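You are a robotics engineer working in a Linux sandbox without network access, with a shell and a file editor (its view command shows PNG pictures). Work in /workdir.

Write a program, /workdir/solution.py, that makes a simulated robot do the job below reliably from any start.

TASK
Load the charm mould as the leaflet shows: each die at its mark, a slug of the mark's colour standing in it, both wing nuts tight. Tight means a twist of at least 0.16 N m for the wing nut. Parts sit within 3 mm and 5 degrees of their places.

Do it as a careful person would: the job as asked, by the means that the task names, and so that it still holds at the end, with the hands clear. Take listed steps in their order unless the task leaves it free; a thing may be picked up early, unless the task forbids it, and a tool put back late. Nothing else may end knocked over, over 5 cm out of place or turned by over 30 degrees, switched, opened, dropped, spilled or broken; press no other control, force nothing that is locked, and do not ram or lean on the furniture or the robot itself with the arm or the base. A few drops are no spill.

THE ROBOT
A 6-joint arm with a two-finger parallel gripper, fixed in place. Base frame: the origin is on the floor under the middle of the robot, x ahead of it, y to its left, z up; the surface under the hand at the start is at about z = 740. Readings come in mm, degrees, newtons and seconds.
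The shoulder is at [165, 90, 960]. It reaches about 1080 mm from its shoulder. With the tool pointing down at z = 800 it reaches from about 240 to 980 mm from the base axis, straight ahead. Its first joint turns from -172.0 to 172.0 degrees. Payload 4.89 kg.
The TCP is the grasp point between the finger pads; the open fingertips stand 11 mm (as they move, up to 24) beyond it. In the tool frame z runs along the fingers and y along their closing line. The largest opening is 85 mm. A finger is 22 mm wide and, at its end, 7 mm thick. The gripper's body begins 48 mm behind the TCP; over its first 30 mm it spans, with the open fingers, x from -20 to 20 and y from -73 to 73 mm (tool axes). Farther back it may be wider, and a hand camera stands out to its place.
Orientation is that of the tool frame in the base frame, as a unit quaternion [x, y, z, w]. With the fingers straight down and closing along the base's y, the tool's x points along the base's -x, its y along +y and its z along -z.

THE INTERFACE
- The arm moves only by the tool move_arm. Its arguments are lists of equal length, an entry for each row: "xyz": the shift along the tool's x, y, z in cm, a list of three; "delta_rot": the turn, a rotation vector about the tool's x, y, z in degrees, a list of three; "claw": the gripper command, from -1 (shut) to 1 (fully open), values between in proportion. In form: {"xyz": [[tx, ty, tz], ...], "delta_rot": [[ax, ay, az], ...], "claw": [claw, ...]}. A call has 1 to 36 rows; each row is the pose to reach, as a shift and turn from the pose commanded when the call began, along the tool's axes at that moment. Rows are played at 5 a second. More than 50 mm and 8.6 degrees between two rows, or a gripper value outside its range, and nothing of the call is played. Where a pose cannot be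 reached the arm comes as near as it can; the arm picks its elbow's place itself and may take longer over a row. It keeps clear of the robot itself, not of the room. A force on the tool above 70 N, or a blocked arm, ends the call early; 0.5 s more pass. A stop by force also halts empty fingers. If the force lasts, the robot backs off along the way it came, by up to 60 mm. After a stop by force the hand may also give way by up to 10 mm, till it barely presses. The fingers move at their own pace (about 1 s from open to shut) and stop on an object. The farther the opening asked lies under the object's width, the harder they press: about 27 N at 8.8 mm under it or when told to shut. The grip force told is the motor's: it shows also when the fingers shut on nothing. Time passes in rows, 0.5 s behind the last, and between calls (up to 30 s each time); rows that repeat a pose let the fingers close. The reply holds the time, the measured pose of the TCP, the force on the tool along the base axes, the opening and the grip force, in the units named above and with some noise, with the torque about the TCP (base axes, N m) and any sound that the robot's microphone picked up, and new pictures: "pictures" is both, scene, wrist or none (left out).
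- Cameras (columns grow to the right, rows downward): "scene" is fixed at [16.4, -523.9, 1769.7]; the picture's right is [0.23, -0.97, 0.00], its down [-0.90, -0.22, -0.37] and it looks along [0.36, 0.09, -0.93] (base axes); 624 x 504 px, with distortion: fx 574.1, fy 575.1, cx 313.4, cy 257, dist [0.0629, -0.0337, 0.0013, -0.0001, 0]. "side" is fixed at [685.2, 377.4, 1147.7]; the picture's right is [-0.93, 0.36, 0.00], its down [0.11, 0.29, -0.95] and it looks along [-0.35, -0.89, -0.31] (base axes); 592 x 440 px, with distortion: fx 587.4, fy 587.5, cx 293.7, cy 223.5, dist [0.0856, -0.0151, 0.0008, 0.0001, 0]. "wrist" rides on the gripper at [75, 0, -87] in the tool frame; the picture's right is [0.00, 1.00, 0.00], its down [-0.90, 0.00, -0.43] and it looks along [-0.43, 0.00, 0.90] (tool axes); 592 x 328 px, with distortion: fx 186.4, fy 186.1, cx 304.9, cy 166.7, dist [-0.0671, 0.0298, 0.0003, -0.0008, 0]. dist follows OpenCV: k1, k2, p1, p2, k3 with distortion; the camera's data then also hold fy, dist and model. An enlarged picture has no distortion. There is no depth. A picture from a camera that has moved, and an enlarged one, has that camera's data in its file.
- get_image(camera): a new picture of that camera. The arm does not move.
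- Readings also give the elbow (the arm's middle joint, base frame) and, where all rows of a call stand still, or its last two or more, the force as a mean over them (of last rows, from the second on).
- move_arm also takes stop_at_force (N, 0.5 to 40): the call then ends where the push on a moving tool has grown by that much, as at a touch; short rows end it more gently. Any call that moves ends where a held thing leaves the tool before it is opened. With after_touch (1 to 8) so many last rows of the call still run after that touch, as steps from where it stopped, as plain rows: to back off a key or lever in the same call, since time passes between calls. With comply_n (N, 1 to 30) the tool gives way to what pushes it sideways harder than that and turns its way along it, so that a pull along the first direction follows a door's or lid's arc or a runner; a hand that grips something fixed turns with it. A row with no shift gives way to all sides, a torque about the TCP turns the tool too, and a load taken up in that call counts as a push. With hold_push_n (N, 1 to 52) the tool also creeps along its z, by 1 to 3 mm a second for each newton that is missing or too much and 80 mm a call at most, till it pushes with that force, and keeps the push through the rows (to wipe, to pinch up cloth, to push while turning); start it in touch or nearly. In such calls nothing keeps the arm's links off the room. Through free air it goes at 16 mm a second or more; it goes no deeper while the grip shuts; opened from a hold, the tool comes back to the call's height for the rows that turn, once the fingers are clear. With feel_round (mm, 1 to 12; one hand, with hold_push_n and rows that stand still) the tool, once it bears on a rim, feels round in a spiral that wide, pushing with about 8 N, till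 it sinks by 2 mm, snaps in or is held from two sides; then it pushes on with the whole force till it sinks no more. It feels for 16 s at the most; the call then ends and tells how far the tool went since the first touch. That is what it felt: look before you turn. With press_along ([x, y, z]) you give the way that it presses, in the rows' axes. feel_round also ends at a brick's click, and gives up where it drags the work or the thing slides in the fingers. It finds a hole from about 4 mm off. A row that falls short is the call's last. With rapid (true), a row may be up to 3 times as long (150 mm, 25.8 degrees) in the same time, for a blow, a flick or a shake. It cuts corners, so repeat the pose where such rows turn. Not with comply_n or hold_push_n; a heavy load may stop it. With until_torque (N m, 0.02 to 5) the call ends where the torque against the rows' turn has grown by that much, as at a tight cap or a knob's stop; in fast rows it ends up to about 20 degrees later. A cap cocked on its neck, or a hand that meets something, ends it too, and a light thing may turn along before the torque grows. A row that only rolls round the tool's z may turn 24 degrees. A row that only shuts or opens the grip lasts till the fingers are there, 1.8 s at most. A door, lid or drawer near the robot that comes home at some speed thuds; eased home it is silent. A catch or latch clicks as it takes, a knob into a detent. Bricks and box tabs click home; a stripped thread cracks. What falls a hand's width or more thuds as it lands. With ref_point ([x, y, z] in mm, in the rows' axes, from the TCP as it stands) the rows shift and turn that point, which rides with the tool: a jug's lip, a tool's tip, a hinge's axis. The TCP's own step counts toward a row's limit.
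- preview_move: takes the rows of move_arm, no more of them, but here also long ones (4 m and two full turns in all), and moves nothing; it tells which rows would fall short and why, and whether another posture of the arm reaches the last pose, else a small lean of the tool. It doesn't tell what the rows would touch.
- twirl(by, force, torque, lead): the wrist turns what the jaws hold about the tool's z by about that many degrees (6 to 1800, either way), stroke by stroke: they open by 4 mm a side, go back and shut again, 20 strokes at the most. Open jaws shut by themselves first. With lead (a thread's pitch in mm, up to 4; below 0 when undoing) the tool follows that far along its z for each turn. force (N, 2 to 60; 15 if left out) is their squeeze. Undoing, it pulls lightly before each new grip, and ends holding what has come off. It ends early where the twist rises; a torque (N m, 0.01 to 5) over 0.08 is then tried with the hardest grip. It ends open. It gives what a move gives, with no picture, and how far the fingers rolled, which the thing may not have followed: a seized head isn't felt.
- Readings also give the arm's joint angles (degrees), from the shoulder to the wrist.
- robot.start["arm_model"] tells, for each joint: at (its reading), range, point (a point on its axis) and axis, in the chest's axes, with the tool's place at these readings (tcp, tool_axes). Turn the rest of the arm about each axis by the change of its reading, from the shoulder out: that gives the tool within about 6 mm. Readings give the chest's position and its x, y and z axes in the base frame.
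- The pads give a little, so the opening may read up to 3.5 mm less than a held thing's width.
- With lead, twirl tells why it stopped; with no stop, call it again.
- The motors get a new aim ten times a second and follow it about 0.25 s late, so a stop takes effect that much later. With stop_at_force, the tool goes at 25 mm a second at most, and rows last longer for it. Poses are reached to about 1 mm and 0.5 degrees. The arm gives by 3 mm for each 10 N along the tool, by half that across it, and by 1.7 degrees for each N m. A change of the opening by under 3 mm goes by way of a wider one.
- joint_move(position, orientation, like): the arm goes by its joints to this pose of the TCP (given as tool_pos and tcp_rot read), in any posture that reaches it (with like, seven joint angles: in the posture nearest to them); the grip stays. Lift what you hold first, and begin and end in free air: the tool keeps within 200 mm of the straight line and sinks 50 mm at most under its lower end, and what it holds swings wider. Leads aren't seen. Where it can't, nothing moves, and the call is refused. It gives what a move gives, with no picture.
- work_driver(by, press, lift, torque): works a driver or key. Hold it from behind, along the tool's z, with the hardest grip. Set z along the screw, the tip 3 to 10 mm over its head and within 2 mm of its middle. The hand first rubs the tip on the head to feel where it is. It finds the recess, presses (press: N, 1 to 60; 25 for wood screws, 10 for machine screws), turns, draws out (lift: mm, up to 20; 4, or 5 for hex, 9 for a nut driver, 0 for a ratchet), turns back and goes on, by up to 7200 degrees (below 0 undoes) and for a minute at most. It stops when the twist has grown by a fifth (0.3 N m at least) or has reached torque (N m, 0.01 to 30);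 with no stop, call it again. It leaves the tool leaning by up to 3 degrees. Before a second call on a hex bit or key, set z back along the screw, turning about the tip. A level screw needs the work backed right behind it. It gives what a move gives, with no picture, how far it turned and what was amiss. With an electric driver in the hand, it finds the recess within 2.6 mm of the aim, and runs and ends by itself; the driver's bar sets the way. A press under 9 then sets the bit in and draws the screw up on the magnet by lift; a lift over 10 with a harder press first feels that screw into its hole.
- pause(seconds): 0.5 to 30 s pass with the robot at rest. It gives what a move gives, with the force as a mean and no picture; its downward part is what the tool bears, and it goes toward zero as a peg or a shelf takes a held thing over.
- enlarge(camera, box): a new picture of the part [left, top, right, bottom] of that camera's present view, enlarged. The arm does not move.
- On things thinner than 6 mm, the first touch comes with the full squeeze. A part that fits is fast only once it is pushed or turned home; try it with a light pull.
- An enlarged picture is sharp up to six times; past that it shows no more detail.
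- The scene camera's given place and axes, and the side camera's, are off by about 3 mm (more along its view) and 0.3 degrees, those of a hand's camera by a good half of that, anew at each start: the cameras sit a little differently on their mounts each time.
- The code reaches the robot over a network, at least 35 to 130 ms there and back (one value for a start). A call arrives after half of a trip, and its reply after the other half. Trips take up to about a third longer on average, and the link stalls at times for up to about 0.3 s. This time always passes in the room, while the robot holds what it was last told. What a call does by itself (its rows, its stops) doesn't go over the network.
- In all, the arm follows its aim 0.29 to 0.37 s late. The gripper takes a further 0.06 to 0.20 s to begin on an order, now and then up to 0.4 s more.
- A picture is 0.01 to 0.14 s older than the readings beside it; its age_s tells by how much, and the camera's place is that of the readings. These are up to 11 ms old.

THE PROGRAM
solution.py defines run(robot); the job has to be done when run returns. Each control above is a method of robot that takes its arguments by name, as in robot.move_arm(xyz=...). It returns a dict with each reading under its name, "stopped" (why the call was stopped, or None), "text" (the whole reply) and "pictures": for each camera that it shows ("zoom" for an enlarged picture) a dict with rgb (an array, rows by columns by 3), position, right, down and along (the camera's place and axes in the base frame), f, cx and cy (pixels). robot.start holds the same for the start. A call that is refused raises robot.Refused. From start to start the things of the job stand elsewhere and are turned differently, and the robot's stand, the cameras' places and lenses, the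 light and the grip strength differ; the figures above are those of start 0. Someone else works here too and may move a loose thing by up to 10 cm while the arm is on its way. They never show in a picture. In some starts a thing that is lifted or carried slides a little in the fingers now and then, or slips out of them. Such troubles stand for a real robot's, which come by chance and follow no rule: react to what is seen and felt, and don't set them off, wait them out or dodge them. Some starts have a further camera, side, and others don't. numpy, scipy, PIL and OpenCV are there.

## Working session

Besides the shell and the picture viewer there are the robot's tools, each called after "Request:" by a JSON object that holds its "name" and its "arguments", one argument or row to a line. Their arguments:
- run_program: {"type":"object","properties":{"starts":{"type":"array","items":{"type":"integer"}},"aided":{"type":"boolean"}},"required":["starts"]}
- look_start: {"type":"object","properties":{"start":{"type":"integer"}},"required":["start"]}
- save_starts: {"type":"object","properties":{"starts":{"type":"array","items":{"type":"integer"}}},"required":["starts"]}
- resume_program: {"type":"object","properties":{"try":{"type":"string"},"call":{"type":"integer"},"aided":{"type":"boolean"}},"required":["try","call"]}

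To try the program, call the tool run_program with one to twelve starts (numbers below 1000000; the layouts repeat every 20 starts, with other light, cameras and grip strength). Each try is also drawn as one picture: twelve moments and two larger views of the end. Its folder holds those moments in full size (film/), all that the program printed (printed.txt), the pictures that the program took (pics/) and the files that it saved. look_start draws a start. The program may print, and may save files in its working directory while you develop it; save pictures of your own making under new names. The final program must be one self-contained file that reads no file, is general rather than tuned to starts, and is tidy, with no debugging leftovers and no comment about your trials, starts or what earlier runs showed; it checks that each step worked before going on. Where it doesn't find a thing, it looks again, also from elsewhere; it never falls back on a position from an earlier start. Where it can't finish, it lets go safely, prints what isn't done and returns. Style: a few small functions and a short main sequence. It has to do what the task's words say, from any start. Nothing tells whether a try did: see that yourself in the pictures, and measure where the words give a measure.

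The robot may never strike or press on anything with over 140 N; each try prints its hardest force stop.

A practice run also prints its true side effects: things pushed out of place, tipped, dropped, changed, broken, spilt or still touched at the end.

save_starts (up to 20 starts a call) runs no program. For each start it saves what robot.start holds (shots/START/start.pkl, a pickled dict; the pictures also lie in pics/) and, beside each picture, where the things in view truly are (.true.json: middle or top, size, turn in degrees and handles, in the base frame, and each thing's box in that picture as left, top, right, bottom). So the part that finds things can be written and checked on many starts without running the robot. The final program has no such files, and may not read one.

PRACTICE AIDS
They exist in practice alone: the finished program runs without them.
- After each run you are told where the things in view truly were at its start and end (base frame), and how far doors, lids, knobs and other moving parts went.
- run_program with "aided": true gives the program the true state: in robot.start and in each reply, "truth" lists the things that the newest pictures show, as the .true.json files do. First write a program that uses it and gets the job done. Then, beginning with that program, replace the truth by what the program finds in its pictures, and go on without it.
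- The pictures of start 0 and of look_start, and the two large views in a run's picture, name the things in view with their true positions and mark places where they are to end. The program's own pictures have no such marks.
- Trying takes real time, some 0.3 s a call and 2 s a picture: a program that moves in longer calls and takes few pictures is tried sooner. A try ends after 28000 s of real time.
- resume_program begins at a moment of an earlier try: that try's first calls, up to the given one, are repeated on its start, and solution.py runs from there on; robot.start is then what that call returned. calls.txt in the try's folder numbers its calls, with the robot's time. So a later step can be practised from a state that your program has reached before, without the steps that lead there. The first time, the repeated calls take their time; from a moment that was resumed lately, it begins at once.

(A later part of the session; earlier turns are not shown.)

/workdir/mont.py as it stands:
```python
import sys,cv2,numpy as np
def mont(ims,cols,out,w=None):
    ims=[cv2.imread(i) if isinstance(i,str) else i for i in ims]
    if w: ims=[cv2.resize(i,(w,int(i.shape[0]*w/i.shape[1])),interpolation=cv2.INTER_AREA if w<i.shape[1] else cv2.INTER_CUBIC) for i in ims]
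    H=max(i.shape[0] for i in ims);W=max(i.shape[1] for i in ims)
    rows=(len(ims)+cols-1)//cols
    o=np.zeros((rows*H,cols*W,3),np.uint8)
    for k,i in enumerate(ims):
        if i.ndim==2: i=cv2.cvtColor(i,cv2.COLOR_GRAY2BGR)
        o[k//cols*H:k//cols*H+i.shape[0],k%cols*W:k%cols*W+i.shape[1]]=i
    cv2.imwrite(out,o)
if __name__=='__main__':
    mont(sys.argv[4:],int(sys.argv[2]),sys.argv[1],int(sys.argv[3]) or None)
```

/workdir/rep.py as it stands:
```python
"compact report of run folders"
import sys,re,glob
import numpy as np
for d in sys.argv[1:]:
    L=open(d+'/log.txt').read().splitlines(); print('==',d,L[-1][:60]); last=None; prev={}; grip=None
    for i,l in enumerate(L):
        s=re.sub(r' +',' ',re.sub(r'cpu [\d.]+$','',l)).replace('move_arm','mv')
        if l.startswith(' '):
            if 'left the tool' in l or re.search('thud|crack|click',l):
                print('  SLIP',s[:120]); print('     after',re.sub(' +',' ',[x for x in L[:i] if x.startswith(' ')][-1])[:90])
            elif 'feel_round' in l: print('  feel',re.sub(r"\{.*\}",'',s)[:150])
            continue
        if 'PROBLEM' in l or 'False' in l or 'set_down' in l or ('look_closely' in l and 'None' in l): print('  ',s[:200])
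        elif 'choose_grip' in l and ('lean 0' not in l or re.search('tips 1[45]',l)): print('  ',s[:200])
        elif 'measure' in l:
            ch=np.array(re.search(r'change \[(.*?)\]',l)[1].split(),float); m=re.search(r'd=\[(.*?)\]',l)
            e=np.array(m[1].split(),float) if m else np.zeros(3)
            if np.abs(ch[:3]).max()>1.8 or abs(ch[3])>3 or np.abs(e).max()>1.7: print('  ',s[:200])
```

Request:
{"name": "run_program", "arguments": {
  "starts": [41,48,56,57,59,40],
  "aided": true
}}

```text
start 41: the program ran to its end; ended at 1290 s after 780 calls; force stops 0; side effects: none; picture: runs/015_start41/film.png
truly, at the start (base frame, mm): flower die middle [791.0, -393.0, 751.0], turned -26.0 degrees; plastic slug middle [298.0, -639.0, 751.0], turned -172.0 degrees; star die middle [702.0, -324.0, 751.0], turned -20.0 degrees; plastic slug middle [536.0, -713.0, 751.0], turned 116.0 degrees; heart die middle [791.0, -495.0, 751.0], turned 85.0 degrees; plastic slug middle [475.0, -714.0, 751.0], turned 104.0 degrees; press bar middle [660.0, -630.0, 749.0], turned -111.0 degrees; die spring middle [402.0, -537.0, 752.0], turned 137.0 degrees; die spring middle [526.0, -433.0, 752.0], turned 15.0 degrees; wing nut middle [433.0, -887.0, 750.0], turned 0.0 degrees; wing nut middle [433.0, -684.0, 750.0], turned 30.0 degrees; mould base middle [529.0, -536.0, 792.0], turned -135.0 degrees
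truly, at the end (base frame, mm): flower die middle [574.0, -501.0, 765.0], turned -136.0 degrees; plastic slug middle [574.0, -501.0, 781.0], turned 128.0 degrees; star die middle [534.0, -541.0, 765.0], turned -135.0 degrees; plastic slug middle [534.0, -540.0, 781.0], turned 41.0 degrees; heart die middle [494.0, -580.0, 765.0], turned -135.0 degrees; plastic slug middle [494.0, -580.0, 781.0], turned 103.0 degrees; press bar middle [535.0, -541.0, 801.0], turned -135.0 degrees; die spring middle [606.0, -471.0, 822.0], turned -23.0 degrees; die spring middle [464.0, -612.0, 822.0], turned -144.0 degrees; wing nut middle [463.0, -611.0, 846.0], turned 51.0 degrees; wing nut middle [605.0, -470.0, 846.0], turned 50.0 degrees; mould base middle [529.0, -536.0, 792.0], turned -135.0 degrees; leaflet middle [707.0, -846.0, 873.0], turned -134.0 degrees
spring 1: it does not go home
spring 2: it does not go home
The mould is loaded.

start 48: the program ran to its end; ended at 975 s after 560 calls; force stops 0; side effects: none; picture: runs/015_start48/film.png
truly, at the start (base frame, mm): flower die middle [740.0, -399.0, 751.0], turned -171.0 degrees; plastic slug middle [177.0, -583.0, 751.0], turned -105.0 degrees; star die middle [565.0, -270.0, 751.0], turned -29.0 degrees; plastic slug middle [338.0, -529.0, 751.0], turned -118.0 degrees; heart die middle [663.0, -303.0, 751.0], turned -120.0 degrees; plastic slug middle [341.0, -600.0, 751.0], turned -83.0 degrees; press bar middle [581.0, -554.0, 749.0], turned 39.0 degrees; die spring middle [473.0, -323.0, 752.0], turned 47.0 degrees; die spring middle [403.0, -638.0, 752.0], turned 72.0 degrees; wing nut middle [304.0, -713.0, 750.0], turned -128.0 degrees; wing nut middle [239.0, -773.0, 750.0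], turned -34.0 degrees; mould base middle [494.0, -430.0, 792.0], turned -135.0 degrees; flower centre middle [728.0, -163.0, 746.0], turned -135.0 degrees; ladybird middle [778.0, -212.0, 746.0], turned -105.0 degrees
truly, at the end (base frame, mm): flower die middle [539.0, -395.0, 765.0], turned -135.0 degrees; plastic slug middle [539.0, -396.0, 781.0], turned -150.0 degrees; star die middle [499.0, -435.0, 765.0], turned -135.0 degrees; plastic slug middle [499.0, -435.0, 781.0], turned -178.0 degrees; heart die middle [460.0, -475.0, 765.0], turned -135.0 degrees; plastic slug middle [459.0, -474.0, 781.0], turned -128.0 degrees; press bar middle [500.0, -435.0, 801.0], turned -135.0 degrees; die spring middle [570.0, -364.0, 822.0], turned 25.0 degrees; die spring middle [429.0, -506.0, 822.0], turned 12.0 degrees; wing nut middle [570.0, -364.0, 846.0], turned -128.0 degrees; wing nut middle [429.0, -506.0, 846.0], turned 51.0 degrees; mould base middle [494.0, -430.0, 792.0], turned -135.0 degrees; leaflet middle [753.0, -619.0, 873.0], turned -135.0 degrees
The mould is loaded.

start 56: the program ran to its end; ended at 910 s after 532 calls; force stops 0; side effects: none; picture: runs/015_start56/film.png
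truly, at the start (base frame, mm): flower die middle [642.0, -311.0, 751.0], turned 43.0 degrees; plastic slug middle [382.0, -735.0, 751.0], turned -32.0 degrees; star die middle [454.0, -312.0, 751.0], turned -4.0 degrees; plastic slug middle [436.0, -649.0, 751.0], turned -172.0 degrees; heart die middle [673.0, -576.0, 751.0], turned -23.0 degrees; plastic slug middle [305.0, -666.0, 751.0], turned 165.0 degrees; press bar middle [544.0, -670.0, 749.0], turned -117.0 degrees; die spring middle [397.0, -821.0, 752.0], turned -66.0 degrees; die spring middle [378.0, -446.0, 752.0], turned -141.0 degrees; wing nut middle [347.0, -592.0, 750.0], turned 44.0 degrees; wing nut middle [201.0, -660.0, 750.0], turned -95.0 degrees; mould base middle [494.0, -501.0, 792.0], turned -135.0 degrees
truly, at the end (base frame, mm): flower die middle [539.0, -466.0, 765.0], turned -135.0 degrees; plastic slug middle [538.0, -466.0, 781.0], turned -107.0 degrees; star die middle [499.0, -506.0, 765.0], turned -135.0 degrees; plastic slug middle [500.0, -506.0, 781.0], turned 143.0 degrees; heart die middle [459.0, -545.0, 765.0], turned -135.0 degrees; plastic slug middle [460.0, -546.0, 781.0], turned 105.0 degrees; press bar middle [498.0, -505.0, 801.0], turned -135.0 degrees; die spring middle [427.0, -575.0, 822.0], turned -159.0 degrees; die spring middle [569.0, -434.0, 822.0], turned 157.0 degrees; wing nut middle [428.0, -576.0, 853.0], turned -49.0 degrees; wing nut middle [570.0, -435.0, 846.0], turned -116.0 degrees; flower centre middle [728.0, -233.0, 746.0], turned -135.0 degrees; ladybird middle [778.0, -283.0, 746.0], turned -105.0 degrees; flower centre middle [778.0, -184.0, 746.0], turned -135.0 degrees; mould base middle [494.0, -501.0, 792.0], turned -135.0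 degrees; flower centre middle [827.0, -233.0, 746.0], turned -135.0 degrees
wing nut 2: it slipped out of the fingers
wing nut 2: it was not found
Not done: the wing nut 2 could not be fitted

start 57: the program ran to its end; ended at 1022 s after 549 calls; force stops 0; side effects: none; picture: runs/015_start57/film.png
truly, at the start (base frame, mm): flower die middle [583.0, 162.0, 751.0], turned 166.0 degrees; plastic slug middle [660.0, -253.0, 751.0], turned 13.0 degrees; star die middle [513.0, 199.0, 751.0], turned 34.0 degrees; plastic slug middle [615.0, -179.0, 751.0], turned 123.0 degrees; heart die middle [648.0, 284.0, 751.0], turned -32.0 degrees; plastic slug middle [517.0, -197.0, 751.0], turned -150.0 degrees; press bar middle [762.0, 46.0, 749.0], turned 94.0 degrees; die spring middle [574.0, -181.0, 752.0], turned 172.0 degrees; die spring middle [497.0, 22.0, 752.0], turned 6.0 degrees; wing nut middle [704.0, -186.0, 750.0], turned -17.0 degrees; wing nut middle [739.0, -294.0, 750.0], turned 107.0 degrees; mould base middle [603.0, -5.0, 792.0], turned -90.0 degrees
truly, at the end (base frame, mm): flower die middle [611.0, 51.0, 765.0], turned -90.0 degrees; plastic slug middle [612.0, 50.0, 781.0], turned -33.0 degrees; star die middle [610.0, -5.0, 765.0], turned -91.0 degrees; plastic slug middle [610.0, -5.0, 781.0], turned 77.0 degrees; heart die middle [610.0, -61.0, 765.0], turned -91.0 degrees; plastic slug middle [610.0, -63.0, 781.0], turned 164.0 degrees; press bar middle [610.0, -5.0, 801.0], turned 90.0 degrees; die spring middle [609.0, -105.0, 822.0], turned 157.0 degrees; die spring middle [610.0, 95.0, 822.0], turned -68.0 degrees; wing nut middle [611.0, 95.0, 846.0], turned 95.0 degrees; wing nut middle [610.0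, -105.0, 846.0], turned 95.0 degrees; mould base middle [603.0, -5.0, 792.0], turned -90.0 degrees; leaflet middle [949.0, -111.0, 873.0], turned -91.0 degrees
The mould is loaded.

start 59: the program ran to its end; ended at 1181 s after 652 calls; force stops 0; side effects: none; picture: runs/015_start59/film.png
truly, at the start (base frame, mm): flower die middle [720.0, -479.0, 751.0], turned 152.0 degrees; plastic slug middle [368.0, -676.0, 751.0], turned -149.0 degrees; star die middle [537.0, -325.0, 751.0], turned 113.0 degrees; plastic slug middle [428.0, -652.0, 751.0], turned 122.0 degrees; heart die middle [741.0, -369.0, 751.0], turned 178.0 degrees; plastic slug middle [354.0, -626.0, 751.0], turned 61.0 degrees; press bar middle [609.0, -649.0, 749.0], turned 35.0 degrees; die spring middle [771.0, -557.0, 752.0], turned -162.0 degrees; die spring middle [392.0, -534.0, 752.0], turned -172.0 degrees; wing nut middle [492.0, -757.0, 750.0], turned 163.0 degrees; wing nut middle [517.0, -813.0, 750.0], turned -113.0 degrees
truly, at the end (base frame, mm): flower die middle [610.0, -467.0, 765.0], turned -135.0 degrees; plastic slug middle [610.0, -468.0, 781.0], turned 166.0 degrees; star die middle [569.0, -506.0, 765.0], turned -135.0 degrees; plastic slug middle [571.0, -507.0, 781.0], turned 47.0 degrees; heart die middle [530.0, -545.0, 765.0], turned -135.0 degrees; plastic slug middle [530.0, -547.0, 781.0], turned -14.0 degrees; press bar middle [570.0, -506.0, 801.0], turned -135.0 degrees; die spring middle [499.0, -577.0, 822.0], turned 36.0 degrees; die spring middle [640.0, -435.0, 822.0], turned 158.0 degrees; wing nut middle [641.0, -436.0, 846.0], turned -127.0 degrees; wing nut middle [499.0, -577.0, 846.0], turned -131.0 degrees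; mould base middle [565.0, -501.0, 792.0], turned -135.0 degrees; leaflet middle [811.0, -733.0, 873.0], turned -131.0 degrees
flower die: it has been moved
flower die: it slipped out of the fingers
star die: it slipped out of the fingers
The mould is loaded.

start 40: the program ran to its end; ended at 997 s after 580 calls; force stops 0; side effects: none; picture: runs/015_start40/film.png
truly, at the start (base frame, mm): flower die middle [517.0, -247.0, 751.0], turned 94.0 degrees; plastic slug middle [153.0, -655.0, 751.0], turned 39.0 degrees; star die middle [415.0, -305.0, 751.0], turned -2.0 degrees; plastic slug middle [351.0, -483.0, 751.0], turned 57.0 degrees; heart die middle [625.0, -276.0, 751.0], turned 141.0 degrees; plastic slug middle [300.0, -667.0, 751.0], turned -18.0 degrees; press bar middle [383.0, -704.0, 749.0], turned -148.0 degrees; die spring middle [252.0, -795.0, 752.0], turned 132.0 degrees; die spring middle [293.0, -525.0, 752.0], turned -62.0 degrees; wing nut middle [370.0, -867.0, 750.0], turned -48.0 degrees; wing nut middle [167.0, -618.0, 750.0], turned -37.0 degrees; mould base middle [423.0, -501.0, 792.0], turned -135.0 degrees
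truly, at the end (base frame, mm): flower die middle [468.0, -467.0, 765.0], turned -135.0 degrees; plastic slug middle [468.0, -466.0, 781.0], turned -6.0 degrees; star die middle [429.0, -506.0, 765.0], turned -135.0 degrees; plastic slug middle [430.0, -506.0, 781.0], turned -94.0 degrees; heart die middle [389.0, -545.0, 765.0], turned -135.0 degrees; plastic slug middle [388.0, -544.0, 781.0], turned -108.0 degrees; press bar middle [429.0, -506.0, 801.0], turned 45.0 degrees; die spring middle [500.0, -436.0, 822.0], turned 67.0 degrees; die spring middle [359.0, -577.0, 822.0], turned -138.0 degrees; wing nut middle [358.0, -577.0, 853.0], turned 29.0 degrees; wing nut middle [499.0, -435.0, 846.0], turned 63.0 degrees; tall stem middle [780.0, -422.0, 818.0], turned -135.0 degrees; short stem middle [812.0, -390.0, 798.0], turned -135.0 degrees; tall stem middle [845.0, -357.0, 818.0], turned -135.0 degrees; ladybird middle [707.0, -283.0, 746.0], turned -105.0 degrees; tall stem middle [878.0, -325.0, 818.0], turned -135.0 degrees
spring 1: it has been moved
wing nut 2: it slipped out of the fingers
wing nut 2: it was not found
Not done: the wing nut 2 could not be fitted
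```

```bash
cd /workdir; python3 rep.py runs/015_start*
```

```text
== runs/015_start40 [580] end real 721 cpu 66
   [120] look_closely slug for the flower None [0.51, 0.39] truth leaflet d=[ -2.67 37.92 -122.04] yaw 0.0 tilt 0 est 0.0 
   [155] choose_grip slug for the star w14 tips 9 fits True roll -16 stretch 330 lean 28 at [ 38. -63. -0.] 
   [165] measure slug for the star change [-0.8 -0.4 0.6 3.7] [0.82, 0.85] truth plastic slug d=[ 0.86 -0.85 -0.64] yaw 0.1 tilt 1 est 3.8 TRUE_IN [ 2.5 -0.4 26. ]
   [172] set_down None 
   [235] look_closely press bar None [0.21, 0.42] truth star die d=[ 27.99 10.35 -16.02] yaw -0.2 tilt 0 est 0.0 
   [251] measure press bar change [-2. -0.3 -0.5 -0.9] [0.61, 0.61] truth press bar d=[ 1.26 1.17 -0.15] yaw -0.4 tilt 0 est 0.9 TRUE_IN [-6. -0.5 17.8]
   [255] measure press bar change [ 0.2 -0.1 -0.3 -0. ] [0.61, 0.61] truth press bar d=[-1.86 -0.68 0.8 ] yaw -0.4 tilt 1 est 0.1 TRUE_IN [-5.7 0.6 18.5]
   [288] look_closely spring 1 None [0.83, 0.09] truth die spring d=[-51.64 -58.7 0.48] yaw 0.0 tilt 0 est 0.0 
   [288] pick PROBLEM it has been moved
   [312] measure spring 1 change [-2. -0.3 1. -4.7] [0.79, 0.86] truth die spring d=[-2.47 -1.78 -3.14] yaw 0.0 tilt 1 est 4.8 TRUE_IN [ 0.9 -0.1 17.9]
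   [317] measure spring 1 change [ 0.1 0.6 0.2 -1.1] [0.85, 0.8] truth die spring d=[-2.6 -2.54 -3.33] yaw 0.1 tilt 2 est 5.9 TRUE_IN [ 1.7 0.1 18. ]
   [322] measure spring 1 change [ 0.6 -0.3 -0.9 -1.9] [0.84, 0.81] truth die spring d=[-2.11 -2.43 -3.23] yaw 0.1 tilt 5 est 7.9 TRUE_IN [ 1.9 -0.5 17.2]
   [327] measure spring 1 change [ 0.4 0.3 0.1 -0.8] [0.84, 0.84] truth die spring d=[-2.04 -2.4 -2.34] yaw 0.1 tilt 6 est 8.9 TRUE_IN [ 2.2 -0.2 18.2]
   [329] insert False 
   [334] measure spring 1 change [-0.2 -0.3 -1. -0.2] [0.83, 0.77] truth die spring d=[-1.68 -1.67 -2.77] yaw -0.2 tilt 3 est 0.3 TRUE_IN [ 1.6 -0.3 17.2]
   [339] measure spring 1 change [ 0.2 0.1 0.1 -1.1] [0.87, 0.72] truth die spring d=[-2.01 -1.68 -2.66] yaw -0.0 tilt 2 est 1.5 TRUE_IN [ 1.9 0. 17.4]
   [344] measure spring 1 change [ 0.7 0. -0.9 -2.1] [0.88, 0.79] truth die spring d=[-1.78 -1.71 -2.1 ] yaw -0.0 tilt 0 est 3.4 TRUE_IN [ 2.4 -0.2 17. ]
  feel  [384] mv 2  t597.5 [356.9, -577.3, 839.2] j6 59.8 F[-0.2, -0.06, 3.89] T[0.04, 0.03, -0.01] g20.1 stopped in row 2: it sank and bears again, or is he
   [387] measure spring 2 change [-0.7 0.3 -0.2 -0. ] [0.87, 0.77] truth die spring d=[-1.56 -1.82 -1.56] yaw 0.1 tilt 3 est 0.8 TRUE_IN [ 0.4 0.1 17.7]
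   [415] measure wing nut 1 change [ 0.4 -0.1 -0.4 -0. ] [0.84, 0.84] truth wing nut d=[-0.41 0.15 1.87] yaw -0.4 tilt 1 est 0.1 TRUE_IN [ 0.7 -0. 18.6]
   [500] choose_grip wing nut 2 w17 tips 2.5 fits False roll -34 stretch 750 lean 15 at [296. 222. -0.] 
   [519] set_down None 
   [522] look_closely wing nut 2 None [0.29, 0.39] truth leaflet d=[ 4.72 44.66 -123.32] yaw -25.0 tilt 0 est 0.0 
  SLIP  [552] mv 16 {'hold_push_n': 3} t949.8 [358.0, -577.0, 869.9] j6 77.0 F[-2.4, 6.6, 2.4] T[0.26, 0.06, 0.02] g16.7 stoppe
     after  [551] move_arm 2 {'hold_push_n': 4, 'press_along': [-0.007846600655580852, -0.00321896451
   [552] start_thread PROBLEM it slipped out of the fingers
  SLIP  [553] mv 3 {} t951.8 [359.1, -579.1, 890.9] j6 76.6 F[0.4, -0.3, -0.2] T[-0.01, 0.01, 0.0] g0.0 stopped in row 3: the h
     after  [552] move_arm 16 {'hold_push_n': 3} t949.8 [358.0, -577.0, 869.9] j6 77.0 F[-2.4, 6.6, 2
  SLIP  [554] mv 1 {} t952.5 [359.0, -579.2, 891.2] j6 76.6 F[-0.1, -0.7, -0.8] T[-0.01, -0.04, -0.02] g0.0 stopped in row 1: t
     after  [553] move_arm 3 {} t951.8 [359.1, -579.1, 890.9] j6 76.6 F[0.4, -0.3, -0.2] T[-0.01, 0.0
   [561] look_closely wing nut 2 None [0.59, 0.36] truth flower die d=[ 57.94 -19.82 -15.31] yaw 16.1 tilt 0 est 0.0 
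   [564] look_closely wing nut 2 None [0.27, 0.52] truth leaflet d=[ -20.66 19.67 -123.31] yaw 6.2 tilt 0 est 0.0 
== runs/015_start41 [780] end real 1020 cpu 55
   [98] measure heart die change [2.5 0.1 2.1 2.3] [0.52, 0.65] truth heart die d=[-1.51 -1.43 3.23] yaw -0.0 tilt 1 est 2.3 TRUE_IN [-0.7 -0.1 24.8]
   [108] measure heart die change [-2.2 0.2 2.3 -2.3] [0.78, 0.78] truth heart die d=[0.26 0.06 0.92] yaw -0.1 tilt 3 est 2.6 TRUE_IN [-0.5 0.3 24.8]
  feel  [109] mv 2  t178.4 [492.5, -580.2, 790.1] j6 -109.2 F[0.49, 0.46, 4.61] T[0.06, 0.0, -0.01] g41.9 stopped in row 2: it sank and bears again, or is he
   [214] measure press bar change [ 2.1 0.2 0. -0.4] [0.56, 0.57] truth press bar d=[0.54 0.46 0.71] yaw -0.3 tilt 1 est 0.2 TRUE_IN [-5.4 -0. 18.9]
   [239] measure spring 1 change [-1.5 -0.6 0.8 -0.9] [0.8, 0.81] truth die spring d=[ 0.14 -2.15 -1.46] yaw 0.0 tilt 0 est 0.9 TRUE_IN [ 1.1 0.4 17.6]
   [242] measure spring 1 change [-0.3 -0.1 1. -0.2] [0.86, 0.85] truth die spring d=[-1.27 -1.2 -1.84] yaw 0.4 tilt 1 est 0.2 TRUE_IN [ 0.5 -0.1 18.2]
   [246] measure spring 1 change [-1.7 0.4 1.3 -4.8] [0.75, 0.82] truth die spring d=[-2.94 -2.34 -3.46] yaw 0.3 tilt 1 est 4.8 TRUE_IN [ 0.9 0.7 17.9]
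   [251] measure spring 1 change [-0.2 -0. 0.4 0.1] [0.83, 0.83] truth die spring d=[-3.31 -2.61 -3.81] yaw 0.3 tilt 1 est 4.8 TRUE_IN [ 1.2 0.7 17.9]
   [256] measure spring 1 change [-0.1 -0.2 -0. -0.2] [0.84, 0.84] truth die spring d=[-3.22 -2.75 -3.91] yaw 0.3 tilt 1 est 4.9 TRUE_IN [ 1.2 0.4 17.8]
   [261] measure spring 1 change [-0.1 -0.1 -0.1 -0. ] [0.84, 0.84] truth die spring d=[-3.35 -2.82 -3.84] yaw 0.3 tilt 1 est 4.9 TRUE_IN [ 1.3 0.3 17.8]
   [263] insert False 
   [268] measure spring 1 change [-0.3 -0.2 -0.1 -0.1] [0.83, 0.83] truth die spring d=[-2.26 -2.07 -4.13] yaw 0.1 tilt 4 est 0.2 TRUE_IN [ 0. -0.1 17.7]
   [272] measure spring 1 change [ 0.1 -0.3 -0.1 -0.2] [0.82, 0.74] truth die spring d=[-3.28 -2.58 -3.39] yaw 0.1 tilt 4 est 0.3 TRUE_IN [ 1.1 -0.1 18.4]
   [277] measure spring 1 change [ 0.2 0.4 0.1 -0.1] [0.81, 0.81] truth die spring d=[-2.7 -2.03 -3.36] yaw 0.1 tilt 4 est 0.3 TRUE_IN [ 0.5 0.3 18.5]
   [282] measure spring 1 change [-0.1 0.3 0.1 -0.1] [0.81, 0.81] truth die spring d=[-2.62 -2.59 -3.36] yaw 0.1 tilt 4 est 0.3 TRUE_IN [ 0.7 0.1 18.6]
   [287] measure spring 1 change [ 0.1 -0.2 0.2 0.1] [0.82, 0.75] truth die spring d=[-2.13 -2.57 -3.58] yaw 0.1 tilt 4 est 0.3 TRUE_IN [ 0.5 -0.4 18.6]
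   [289] insert False 
   [294] measure spring 1 change [ 0. 0. -0.5 0.1] [0.83, 0.76] truth die spring d=[-2.32 -2.48 -4.12] yaw 0.1 tilt 4 est 0.3 TRUE_IN [ 0.6 -0.2 17.6]
   [298] measure spring 1 change [ 0. -0.2 0.2 0. ] [0.82, 0.82] truth die spring d=[-2.81 -1.85 -3.39] yaw 0.1 tilt 4 est 0.3 TRUE_IN [ 0.5 0.4 18.5]
   [303] measure spring 1 change [-0. 0. -0.1 0. ] [0.81, 0.81] truth die spring d=[-2.33 -2.81 -3.48] yaw 0.1 tilt 4 est 0.3 TRUE_IN [ 0.8 -0.6 18.3]
   [308] measure spring 1 change [ 0.4 -0. 0. -0.1] [0.81, 0.81] truth die spring d=[-2.09 -2.13 -3.57] yaw 0.1 tilt 4 est 0.3 TRUE_IN [ 0.5 -0.3 18.2]
   [313] measure spring 1 change [-0.3 -0.1 -0.1 -0. ] [0.81, 0.81] truth die spring d=[-2.89 -2.53 -3.38] yaw 0.1 tilt 4 est 0.1 TRUE_IN [ 1.1 -0.1 18.4]
   [315] insert False 
   [323] set_down None 
   [338] measure spring 1 change [-0.7 0.2 0.8 -1.3] [0.91, 0.82] truth die spring d=[-1.82 -1.78 -2.08] yaw -0.4 tilt 1 est 1.0 TRUE_IN [-0. -0.2 19. ]
   [342] measure spring 1 change [-0.3 -0. -0.3 -2.3] [0.9, 0.82] truth die spring d=[-1.13 -1.66 -1.92] yaw -0.3 tilt 1 est 2.8 TRUE_IN [-0.9 -0.6 18.9]
   [365] measure spring 2 change [-2. 0.7 0.8 -7.5] [0.7, 0.71] truth die spring d=[ 1.32 -1.75 -1.08] yaw 0.2 tilt 0 est 7.5 TRUE_IN [-0.5 -0.1 18.9]
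   [368] measure spring 2 change [ 0. -0.1 0.6 5.5] [0.76, 0.78] truth die spring d=[-1.63 -1.54 -2.16] yaw 0.0 tilt 7 est 5.5 TRUE_IN [-0.2 0.1 18.7]
   [373] measure spring 2 change [-1.6 -0. 1.5 -1.7] [0.79, 0.72] truth die spring d=[-2.8 -2.95 -3.01] yaw -0.0 tilt 2 est 1.6 TRUE_IN [-0.1 -0.1 19.2]
   [378] measure spring 2 change [-0.7 -0.2 0.9 -0.2] [0.82, 0.82] truth die spring d=[-3.35 -2.39 -3.9 ] yaw 0.1 tilt 2 est 2.0 TRUE_IN [-0.8 0.6 19.2]
   [383] measure spring 2 change [-0.2 -0.1 0.3 -0. ] [0.81, 0.81] truth die spring d=[-3.46 -2.7 -4.23] yaw -0.0 tilt 2 est 2.0 TRUE_IN [-0.7 0.4 19.2]
   [388] measure spring 2 change [-0.1 0. -0. -0.1] [0.83, 0.83] truth die spring d=[-3.47 -3.14 -4.23] yaw -0.0 tilt 2 est 2.0 TRUE_IN [-0.4 0.1 19.2]
   [390] insert False 
   [395] measure spring 2 change [-0.3 -0.1 -0.2 0. ] [0.82, 0.77] truth die spring d=[-2.86 -3.44 -4.42] yaw 0.5 tilt 4 est 0.2 TRUE_IN [-0.8 -0.7 19. ]
   [399] measure spring 2 change [-0. 0.2 0.2 0. ] [0.81, 0.76] truth die spring d=[-2.68 -3. -5.17] yaw -0.0 tilt 4 est 0.1 TRUE_IN [-1.2 -0.2 18.4]
   [404] measure spring 2 change [ 0. 0. 0.1 -0.1] [0.81, 0.81] truth die spring d=[-2.74 -3.21 -5.26] yaw -0.0 tilt 4 est 0.0 TRUE_IN [-1. -0.3 18.4]
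   [409] measure spring 2 change [ 0. -0. -0. 0.] [0.81, 0.81] truth die spring d=[-2.83 -2.7 -5.26] yaw -0.0 tilt 4 est 0.0 TRUE_IN [-1.3 0.1 18.4]
   [414] measure spring 2 change [ 0. -0.1 -0. 0. ] [0.81, 0.77] truth die spring d=[-2.87 -2.8 -5.21] yaw -0.0 tilt 4 est 0.1 TRUE_IN [-1.2 -0. 18.4]
   [416] insert False 
   [421] measure spring 2 change [-0.1 0.3 0. -0.1] [0.8, 0.8] truth die spring d=[-3.08 -3.12 -4.55] yaw -0.4 tilt 4 est 0.4 TRUE_IN [-1. 0.2 19.1]
   [431] measure spring 2 change [-0.4 -0.3 0.7 -1.3] [0.81, 0.8] truth die spring d=[-3.33 -3.77 -5.72] yaw -0.4 tilt 4 est 1.5 TRUE_IN [-0.7 -0.4 18.7]
   [436] measure spring 2 change [-0.1 -0.1 0.2 -0.3] [0.8, 0.8] truth die spring d=[-3.56 -3.41 -5.89] yaw -0.4 tilt 4 est 1.8 TRUE_IN [-0.9 -0.1 18.7]
   [441] measure spring 2 change [-0.1 0. -0. -0.1] [0.8, 0.8] truth die spring d=[-3.61 -3.03 -5.95] yaw -0.4 tilt 4 est 1.8 TRUE_IN [-1.2 0.2 18.6]
   [446] measure spring 2 change [-0. 0. -0. 0.] [0.8, 0.8] truth die spring d=[-3.7 -3.23 -5.92] yaw -0.4 tilt 4 est 1.8 TRUE_IN [-1. 0.2 18.6]
   [448] insert False 
   [456] set_down None 
  feel  [481] mv 2  t670.1 [462.3, -610.3, 854.7] j6 67.9 F[-0.31, 0.2, 4.88] T[-0.03, 0.0, 0.02] g19.7 stopped in row 2: it sank and bears again, or is held
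   [502] choose_grip wing nut 1 w17 tips 2.5 fits False roll 78 stretch 669 lean 0 at [172. 38. -1.] 
   [518] set_down None 
   [530] measure wing nut 1 change [ 0.5 -0.1 -3.8 -0.5] [0.81, 0.79] truth wing nut d=[ 0.38 -0.25 1.31] yaw -0.2 tilt 0 est 0.5 TRUE_IN [ 1.1 0.1 17.4]
   [613] look_closely wing nut 2 None [0.43, 0.38] truth die spring d=[-21.79 -91.38 -72.32] yaw 58.0 tilt 0 est 0.0 
   [614] look_closely wing nut 2 None [0.38, 0.3] truth die spring d=[-15.6 -61.09 -72.32] yaw 5.4 tilt 0 est 0.0 
   [617] choose_grip wing nut 2 w39 tips 6 fits True roll 15 stretch 793 lean 15 at [315. 183. -1.] 
   [634] set_down None 
   [651] measure wing nut 2 change [-0.1 0.4 -2.4 -0.2] [0.83, 0.82] truth wing nut d=[-0.08 -0.05 0.91] yaw 0.4 tilt 1 est 0.1 TRUE_IN [ 0.2 0.4 16.3]
== runs/015_start48 [560] end real 696 cpu 40
   [65] choose_grip star die w42 tips 15 fits True roll -13 stretch 461 lean 0 at [-164. -63. -0.] 
   [278] measure spring 1 change [-1.7 0. 1.5 -2.5] [0.81, 0.81] truth die spring d=[-2.34 -1.74 -3.19] yaw 0.0 tilt 0 est 2.9 TRUE_IN [-0.9 0.2 18.5]
   [283] measure spring 1 change [-0.4 0.1 0.5 -0.3] [0.82, 0.8] truth die spring d=[-2.67 -2.05 -3.68] yaw 0.0 tilt 0 est 3.0 TRUE_IN [-0.8 0.4 18.5]
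== runs/015_start56 [532] end real 681 cpu 65
   [76] measure star die change [ 0.2 0.2 3.4 -0.2] [0.92, 0.92] truth star die d=[ 0.31 0.61 -0.62] yaw 0.2 tilt 0 est 0.3 TRUE_IN [-0.3 -0.2 23.3]
   [91] choose_grip heart die w42 tips 9 fits True roll -34 stretch 623 lean 28 at [-73. 181. 0.] 
   [106] set_down None 
   [193] look_closely slug for the heart None [0.18, 0.31] truth ladybird d=[-7.37 -0.19 5.09] yaw 0.0 tilt 0 est 0.0 
   [196] look_closely slug for the heart None [0.34, 0.41] truth ladybird d=[-2.92 -4.55 5.09] yaw 0.0 tilt 0 est 0.0 
   [229] look_closely press bar None [0.31, 0.41] truth star die d=[ 29.36 9.43 -15.91] yaw 0.4 tilt 0 est 0.0 
   [288] measure spring 1 change [-1.1 0. 1.6 -1.4] [0.81, 0.79] truth die spring d=[-1.44 -0.9 -1.86] yaw 0.0 tilt 0 est 1.5 TRUE_IN [ 0.1 -0. 18.9]
   [293] measure spring 1 change [-0.2 0.1 0.4 -1. ] [0.82, 0.79] truth die spring d=[-1.78 -0.88 -2.15] yaw 0.4 tilt 0 est 1.4 TRUE_IN [ 0.2 0.3 19. ]
   [298] measure spring 1 change [-0.1 0.1 -0. -0.3] [0.82, 0.77] truth die spring d=[-1.43 -1.25 -2.25] yaw 0.4 tilt 0 est 1.6 TRUE_IN [ 0.1 -0.1 18.9]
   [303] measure spring 1 change [-0.2 0. -0. -0.1] [0.82, 0.75] truth die spring d=[-1.36 -1.23 -2.23] yaw 0.4 tilt 0 est 1.7 TRUE_IN [-0.1 -0.1 18.9]
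   [308] measure spring 1 change [-0.1 0. -0.1 -0. ] [0.82, 0.79] truth die spring d=[-1.77 -1.32 -2.29] yaw 0.4 tilt 0 est 1.6 TRUE_IN [ 0.2 0.1 18.7]
   [310] insert False 
   [315] measure spring 1 change [-0.1 -0.1 -0.1 0.2] [0.78, 0.78] truth die spring d=[-1.43 -1.62 -2.13] yaw 0.2 tilt 2 est 0.1 TRUE_IN [ 0.1 -0.4 18.8]
   [325] measure spring 1 change [ 0.2 -0.1 0.1 -0.1] [0.79, 0.79] truth die spring d=[-1.92 -1.49 -2.15] yaw -0.0 tilt 1 est 0.6 TRUE_IN [ 0.5 -0.1 18.9]
  feel  [326] mv 2  t501.9 [569.4, -434.9, 840.4] j6 81.9 F[-0.25, -0.59, 3.13] T[-0.07, 0.06, -0.02] g18.4 stopped in row 2: it sank and bears again, or is 
  feel  [363] mv 2  t557.7 [427.7, -575.7, 840.6] j6 65.2 F[-0.25, 0.12, 3.96] T[-0.03, 0.06, 0.04] g18.2 stopped in row 2: it sank and bears again, or is he
   [374] look_closely wing nut 1 None [0.24, 0.57] truth wing nut d=[-0.65 -0.51 -0.2 ] yaw 0.1 tilt 0 est 0.0 
   [377] choose_grip wing nut 1 w17 tips 2.5 fits False roll 60 stretch 546 lean 0 at [168. -40. 0.] 
   [393] set_down None 
   [505] insert PROBLEM it slipped out of the fingers
  SLIP  [507] mv 2 {} t867.8 [429.1, -577.5, 892.7] j6 -24.1 F[-1.4, 0.6, 0.3] T[-0.02, 0.01, 0.01] g0.1 stopped in row 2: the 
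     after  [506] move_arm 3 {} t866.9 [429.0, -576.8, 885.0] j6 -24.1 F[0.7, -1.1, -11.9] T[0.08, -0
   [516] look_closely wing nut 2 None [0.59, 0.38] truth flower die d=[ 60.01 -22.15 -15.22] yaw 57.9 tilt 0 est 0.0 
== runs/015_start57 [549] end real 742 cpu 43
   [37] choose_grip flower die w42 tips 15 fits True roll 17 stretch 435 lean 0 at [-167. -20. -0.] 
   [165] measure slug for the star change [-0.3 -0. 0.6 4. ] [0.8, 0.81] truth plastic slug d=[-0.15 -0.58 -0.56] yaw -0.1 tilt 1 est 3.7 TRUE_IN [ 0.2 -0. 22.6]
   [252] measure spring 1 change [-0.3 -0. 0.4 -0.3] [0.81, 0.81] truth die spring d=[-0.71 -1.88 -2.36] yaw 0.4 tilt 1 est 0.8 TRUE_IN [-0.8 0.3 18.1]
   [257] measure spring 1 change [ 0.2 0.2 -0.2 -1. ] [0.8, 0.74] truth die spring d=[-0.22 -2.01 -2.11] yaw 0.3 tilt 1 est 1.5 TRUE_IN [-0.5 0.1 18.2]
   [288] measure spring 2 change [-0.7 -0.1 0.3 -0.1] [0.78, 0.76] truth die spring d=[-0.42 -1.72 -1.76] yaw -0.3 tilt 1 est 0.5 TRUE_IN [-1.1 0.5 18.6]
   [293] measure spring 2 change [ 0.4 -0.1 -0.2 0.1] [0.74, 0.74] truth die spring d=[-0.36 -1.05 -1.93] yaw -0.3 tilt 1 est 0.4 TRUE_IN [-1.4 0.3 18.2]
   [404] look_closely wing nut 2 None [0.57, 0.36] truth die spring d=[ 42.18 86.79 -72.28] yaw -12.3 tilt 0 est 0.0 
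== runs/015_start59 [652] end real 841 cpu 59
   [40] look_closely flower die None [0.14, 0.05] truth flower die d=[21.24 40.33 -0.04] yaw 175.6 tilt 0 est 0.0 
   [40] pick PROBLEM it has been moved
  SLIP  [55] mv 4 {} t82.8 [709.6, -529.9, 925.2] j6 -21.6 F[0.5, 0.2, -0.3] T[0.02, 0.0, 0.02] g0.0 stopped in row 4: the held
     after  [54] move_arm 3 {} t80.8 [709.7, -531.9, 791.5] j6 -21.7 F[0.4, 0.3, -2.9] T[0.01, 0.02, 
   [55] pick PROBLEM it slipped out of the fingers
   [58] choose_grip flower die w42 tips 9 fits False roll 79 stretch 746 lean 0 at [-66. 140. 0.] 
   [73] set_down None 
  SLIP  [114] mv 3 {} t187.6 [537.3, -323.1, 791.4] j6 19.3 F[0.2, 0.5, 1.1] T[0.01, 0.01, -0.03] g0.0 stopped in row 3: the he
     after  [113] move_arm 2 {} t185.4 [536.8, -324.4, 771.2] j6 19.2 F[-0.03, 0.04, 0.02] T[0.01, 0.
   [114] pick PROBLEM it slipped out of the fingers
   [292] choose_grip spring 1 w20 tips 7 fits True roll -2 stretch 681 lean 28 at [-107. 185. 0.] 
   [311] set_down None 
   [328] measure spring 1 change [-0.7 -0.2 1.7 -1.4] [0.92, 0.8] truth die spring d=[-1.46 -1.08 -2.42] yaw 0.1 tilt 0 est 1.5 TRUE_IN [ 0.6 0.4 18.3]
   [334] measure spring 1 change [-0.6 -0.2 -0.5 -2.5] [0.92, 0.89] truth die spring d=[-0.5 -0.96 -2.74] yaw 0.1 tilt 1 est 2.4 TRUE_IN [-0.7 -0.5 17.5]
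   [357] measure spring 2 change [-0.8 -0.4 1.4 0. ] [0.85, 0.78] truth die spring d=[-0.1 -1. -1.79] yaw -0.0 tilt 0 est 0.3 TRUE_IN [-0.3 0.3 18.4]
   [360] measure spring 2 change [-0.4 0.2 0.5 -0.5] [0.86, 0.8] truth die spring d=[-0.81 -0.55 -1.74] yaw 0.4 tilt 0 est 0.7 TRUE_IN [-0.5 0.1 19. ]
   [367] measure spring 2 change [-0.4 0.1 0.5 -1. ] [0.92, 0.83] truth die spring d=[-1.07 -1.15 -2.53] yaw 0.4 tilt 1 est 0.9 TRUE_IN [-0.3 -0.1 18.7]
   [372] measure spring 2 change [-0.3 0.1 0.2 -0.1] [0.91, 0.82] truth die spring d=[-1.3 -1.42 -2.8 ] yaw 0.4 tilt 1 est 1.0 TRUE_IN [-0.2 0. 18.6]
   [377] measure spring 2 change [ 0.1 0.2 -0.2 -0.4] [0.9, 0.81] truth die spring d=[-0.47 -1.54 -2.82] yaw 0.4 tilt 0 est 1.6 TRUE_IN [-0.5 -0.5 18.4]
   [396] choose_grip wing nut 1 w39 tips 6 fits True roll -49 stretch 773 lean 15 at [254. 187. 0.] 
   [415] set_down None 
```

```bash
cd /workdir && f(){ sed -n "/\[$2\]/,/\[$3\]/p" runs/$1/log.txt | sed "s/move_arm/mv/; s/  */ /g; s/, 'press_along[^}]*//" | cut -c1-190; }; f 015_start56 495 507; echo; f 015_start40 544 553; python3 mont.py v/a.png 3 592 $(ls runs/015_start56/k*held_wing_nut_2*.jpg | tail -1) $(ls runs/015_start40/k*held_wing_nut_2*.jpg | tail -1) runs/015_start41/k0365*.jpg runs/015_start41/k0246*.jpg runs/015_start41/k0098*.jpg runs/015_start56/k0374*.jpg
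```

```text
 [495] mv 1 {} t852.0 [411.4, -418.3, 769.6] j6 -31.8 F[0.3, 0.3, 0.4] T[0.04, 0.01, -0.01] g49.7 
 [496] mv 2 {} t853.7 [411.0, -418.3, 768.9] j6 -32.1 F[-0.14, -0.1, 0.03] T[0.03, 0.0, 0.0] g38.1 
 [497] mv 3 {} t855.0 [411.0, -418.1, 789.4] j6 -32.1 F[0.0, 0.0, 0.1] T[-0.02, -0.01, -0.02] g38.1 
 [498] mv 4 {} t856.5 [410.6, -414.8, 924.2] j6 -32.0 F[-0.2, -0.8, -0.5] T[-0.01, -0.02, 0.01] g38.1 
[499] measure wing nut 2 change [-0.2 -0.9 -0.3 -0.6] [0.53, 0.52] truth wing nut d=[ 0.76 -0.07 0.36] yaw 13.8 tilt 0 est 0.4 TRUE_IN [ 0.4 -0.4 19.2]
[499] pick None cpu 1.2
 [500] mv 10 {} t859.6 [428.5, -580.2, 925.2] j6 -24.1 F[0.4, 0.6, 0.9] T[0.0, 0.01, 0.01] g38.1 
 [501] mv 3 {'stop_at_force': 8} t861.8 [428.6, -576.5, 887.7] j6 -24.0 F[-0.8, -0.5, -0.4] T[0.02, 0.01, 0.01] g38.1 
[502] measure wing nut 2 change [ 0.9 0.1 -1. 0.5] [0.55, 0.54] truth wing nut d=[-0.02 -0.03 0.91] yaw 13.2 tilt 1 est 0.7 TRUE_IN [ 0.6 0. 18.7]
 [503] mv 1 {'stop_at_force': 8} t863.4 [429.5, -577.0, 874.8] j6 -24.1 F[0.6, 1.3, -0.5] T[-0.01, 0.03, -0.03] g38.1 
 [504] mv 2 {'stop_at_force': 6} t864.5 [429.2, -577.0, 872.3] j6 -24.1 F[-1.1, -0.8, 2.4] T[-0.03, 0.0, 0.01] g37.7 
 [505] mv 2 {'hold_push_n': 4} t865.6 [429.3, -577.1, 872.4] j6 -24.0 F[-0.79, -1.89, 3.92] T[0.0, 0.03, 0.0] g15.6 
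[505] insert PROBLEM it slipped out of the fingers
 [506] mv 3 {} t866.9 [429.0, -576.8, 885.0] j6 -24.1 F[0.7, -1.1, -11.9] T[0.08, -0.01, 0.05] g2.7 
 [507] mv 2 {} t867.8 [429.1, -577.5, 892.7] j6 -24.1 F[-1.4, 0.6, 0.3] T[-0.02, 0.01, 0.01] g0.1 stopped in row 2: the held thing left the tool; the commanded pose is now the measured one

 [544] mv 1 {'stop_at_force': 8} t938.3 [357.6, -577.3, 874.8] j6 -29.1 F[-0.3, 0.0, -0.1] T[-0.01, -0.02, -0.02] g37.7 
 [545] mv 1 {} t939.3 [358.5, -577.4, 874.6] j6 -29.0 F[0.4, 0.4, -0.2] T[0.02, 0.02, -0.01] g37.7 
 [546] mv 1 {} t940.3 [359.0, -576.4, 874.7] j6 -29.4 F[0.0, 0.3, 0.1] T[0.01, 0.04, -0.01] g37.7 
 [547] mv 1 {} t941.3 [359.0, -576.4, 874.6] j6 -29.1 F[0.4, -0.1, -0.7] T[0.0, -0.02, -0.05] g37.7 
 [548] mv 1 {} t942.3 [357.4, -577.1, 875.7] j6 -28.9 F[0.8, 0.9, 0.2] T[0.01, -0.03, 0.0] g37.7 
 [549] mv 1 {} t943.4 [358.8, -576.5, 874.6] j6 -29.1 F[-0.4, 0.8, -0.7] T[0.01, 0.03, 0.0] g37.7 
 [550] mv 2 {'stop_at_force': 6} t944.7 [358.7, -577.3, 871.9] j6 -29.1 F[1.1, 0.7, 0.2] T[0.02, -0.04, 0.04] g37.7 stopped in row 2: the force on the tool changed by as much as was asked; t
 [551] mv 2 {'hold_push_n': 4} t945.9 [359.0, -577.6, 871.7] j6 -29.2 F[0.83, 2.89, 4.89] T[0.09, -0.02, 0.0] g37.7 
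[551] insert True cpu 0.3
 [552] mv 16 {'hold_push_n': 3} t949.8 [358.0, -577.0, 869.9] j6 77.0 F[-2.4, 6.6, 2.4] T[0.26, 0.06, 0.02] g16.7 stopped in row 16: the held thing left the tool; the commanded pose is now t
[552] start_thread PROBLEM it slipped out of the fingers
 [553] mv 3 {} t951.8 [359.1, -579.1, 890.9] j6 76.6 F[0.4, -0.3, -0.2] T[-0.01, 0.01, 0.0] g0.0 stopped in row 3: the held thing left the tool; the commanded pose is now the measured one
```

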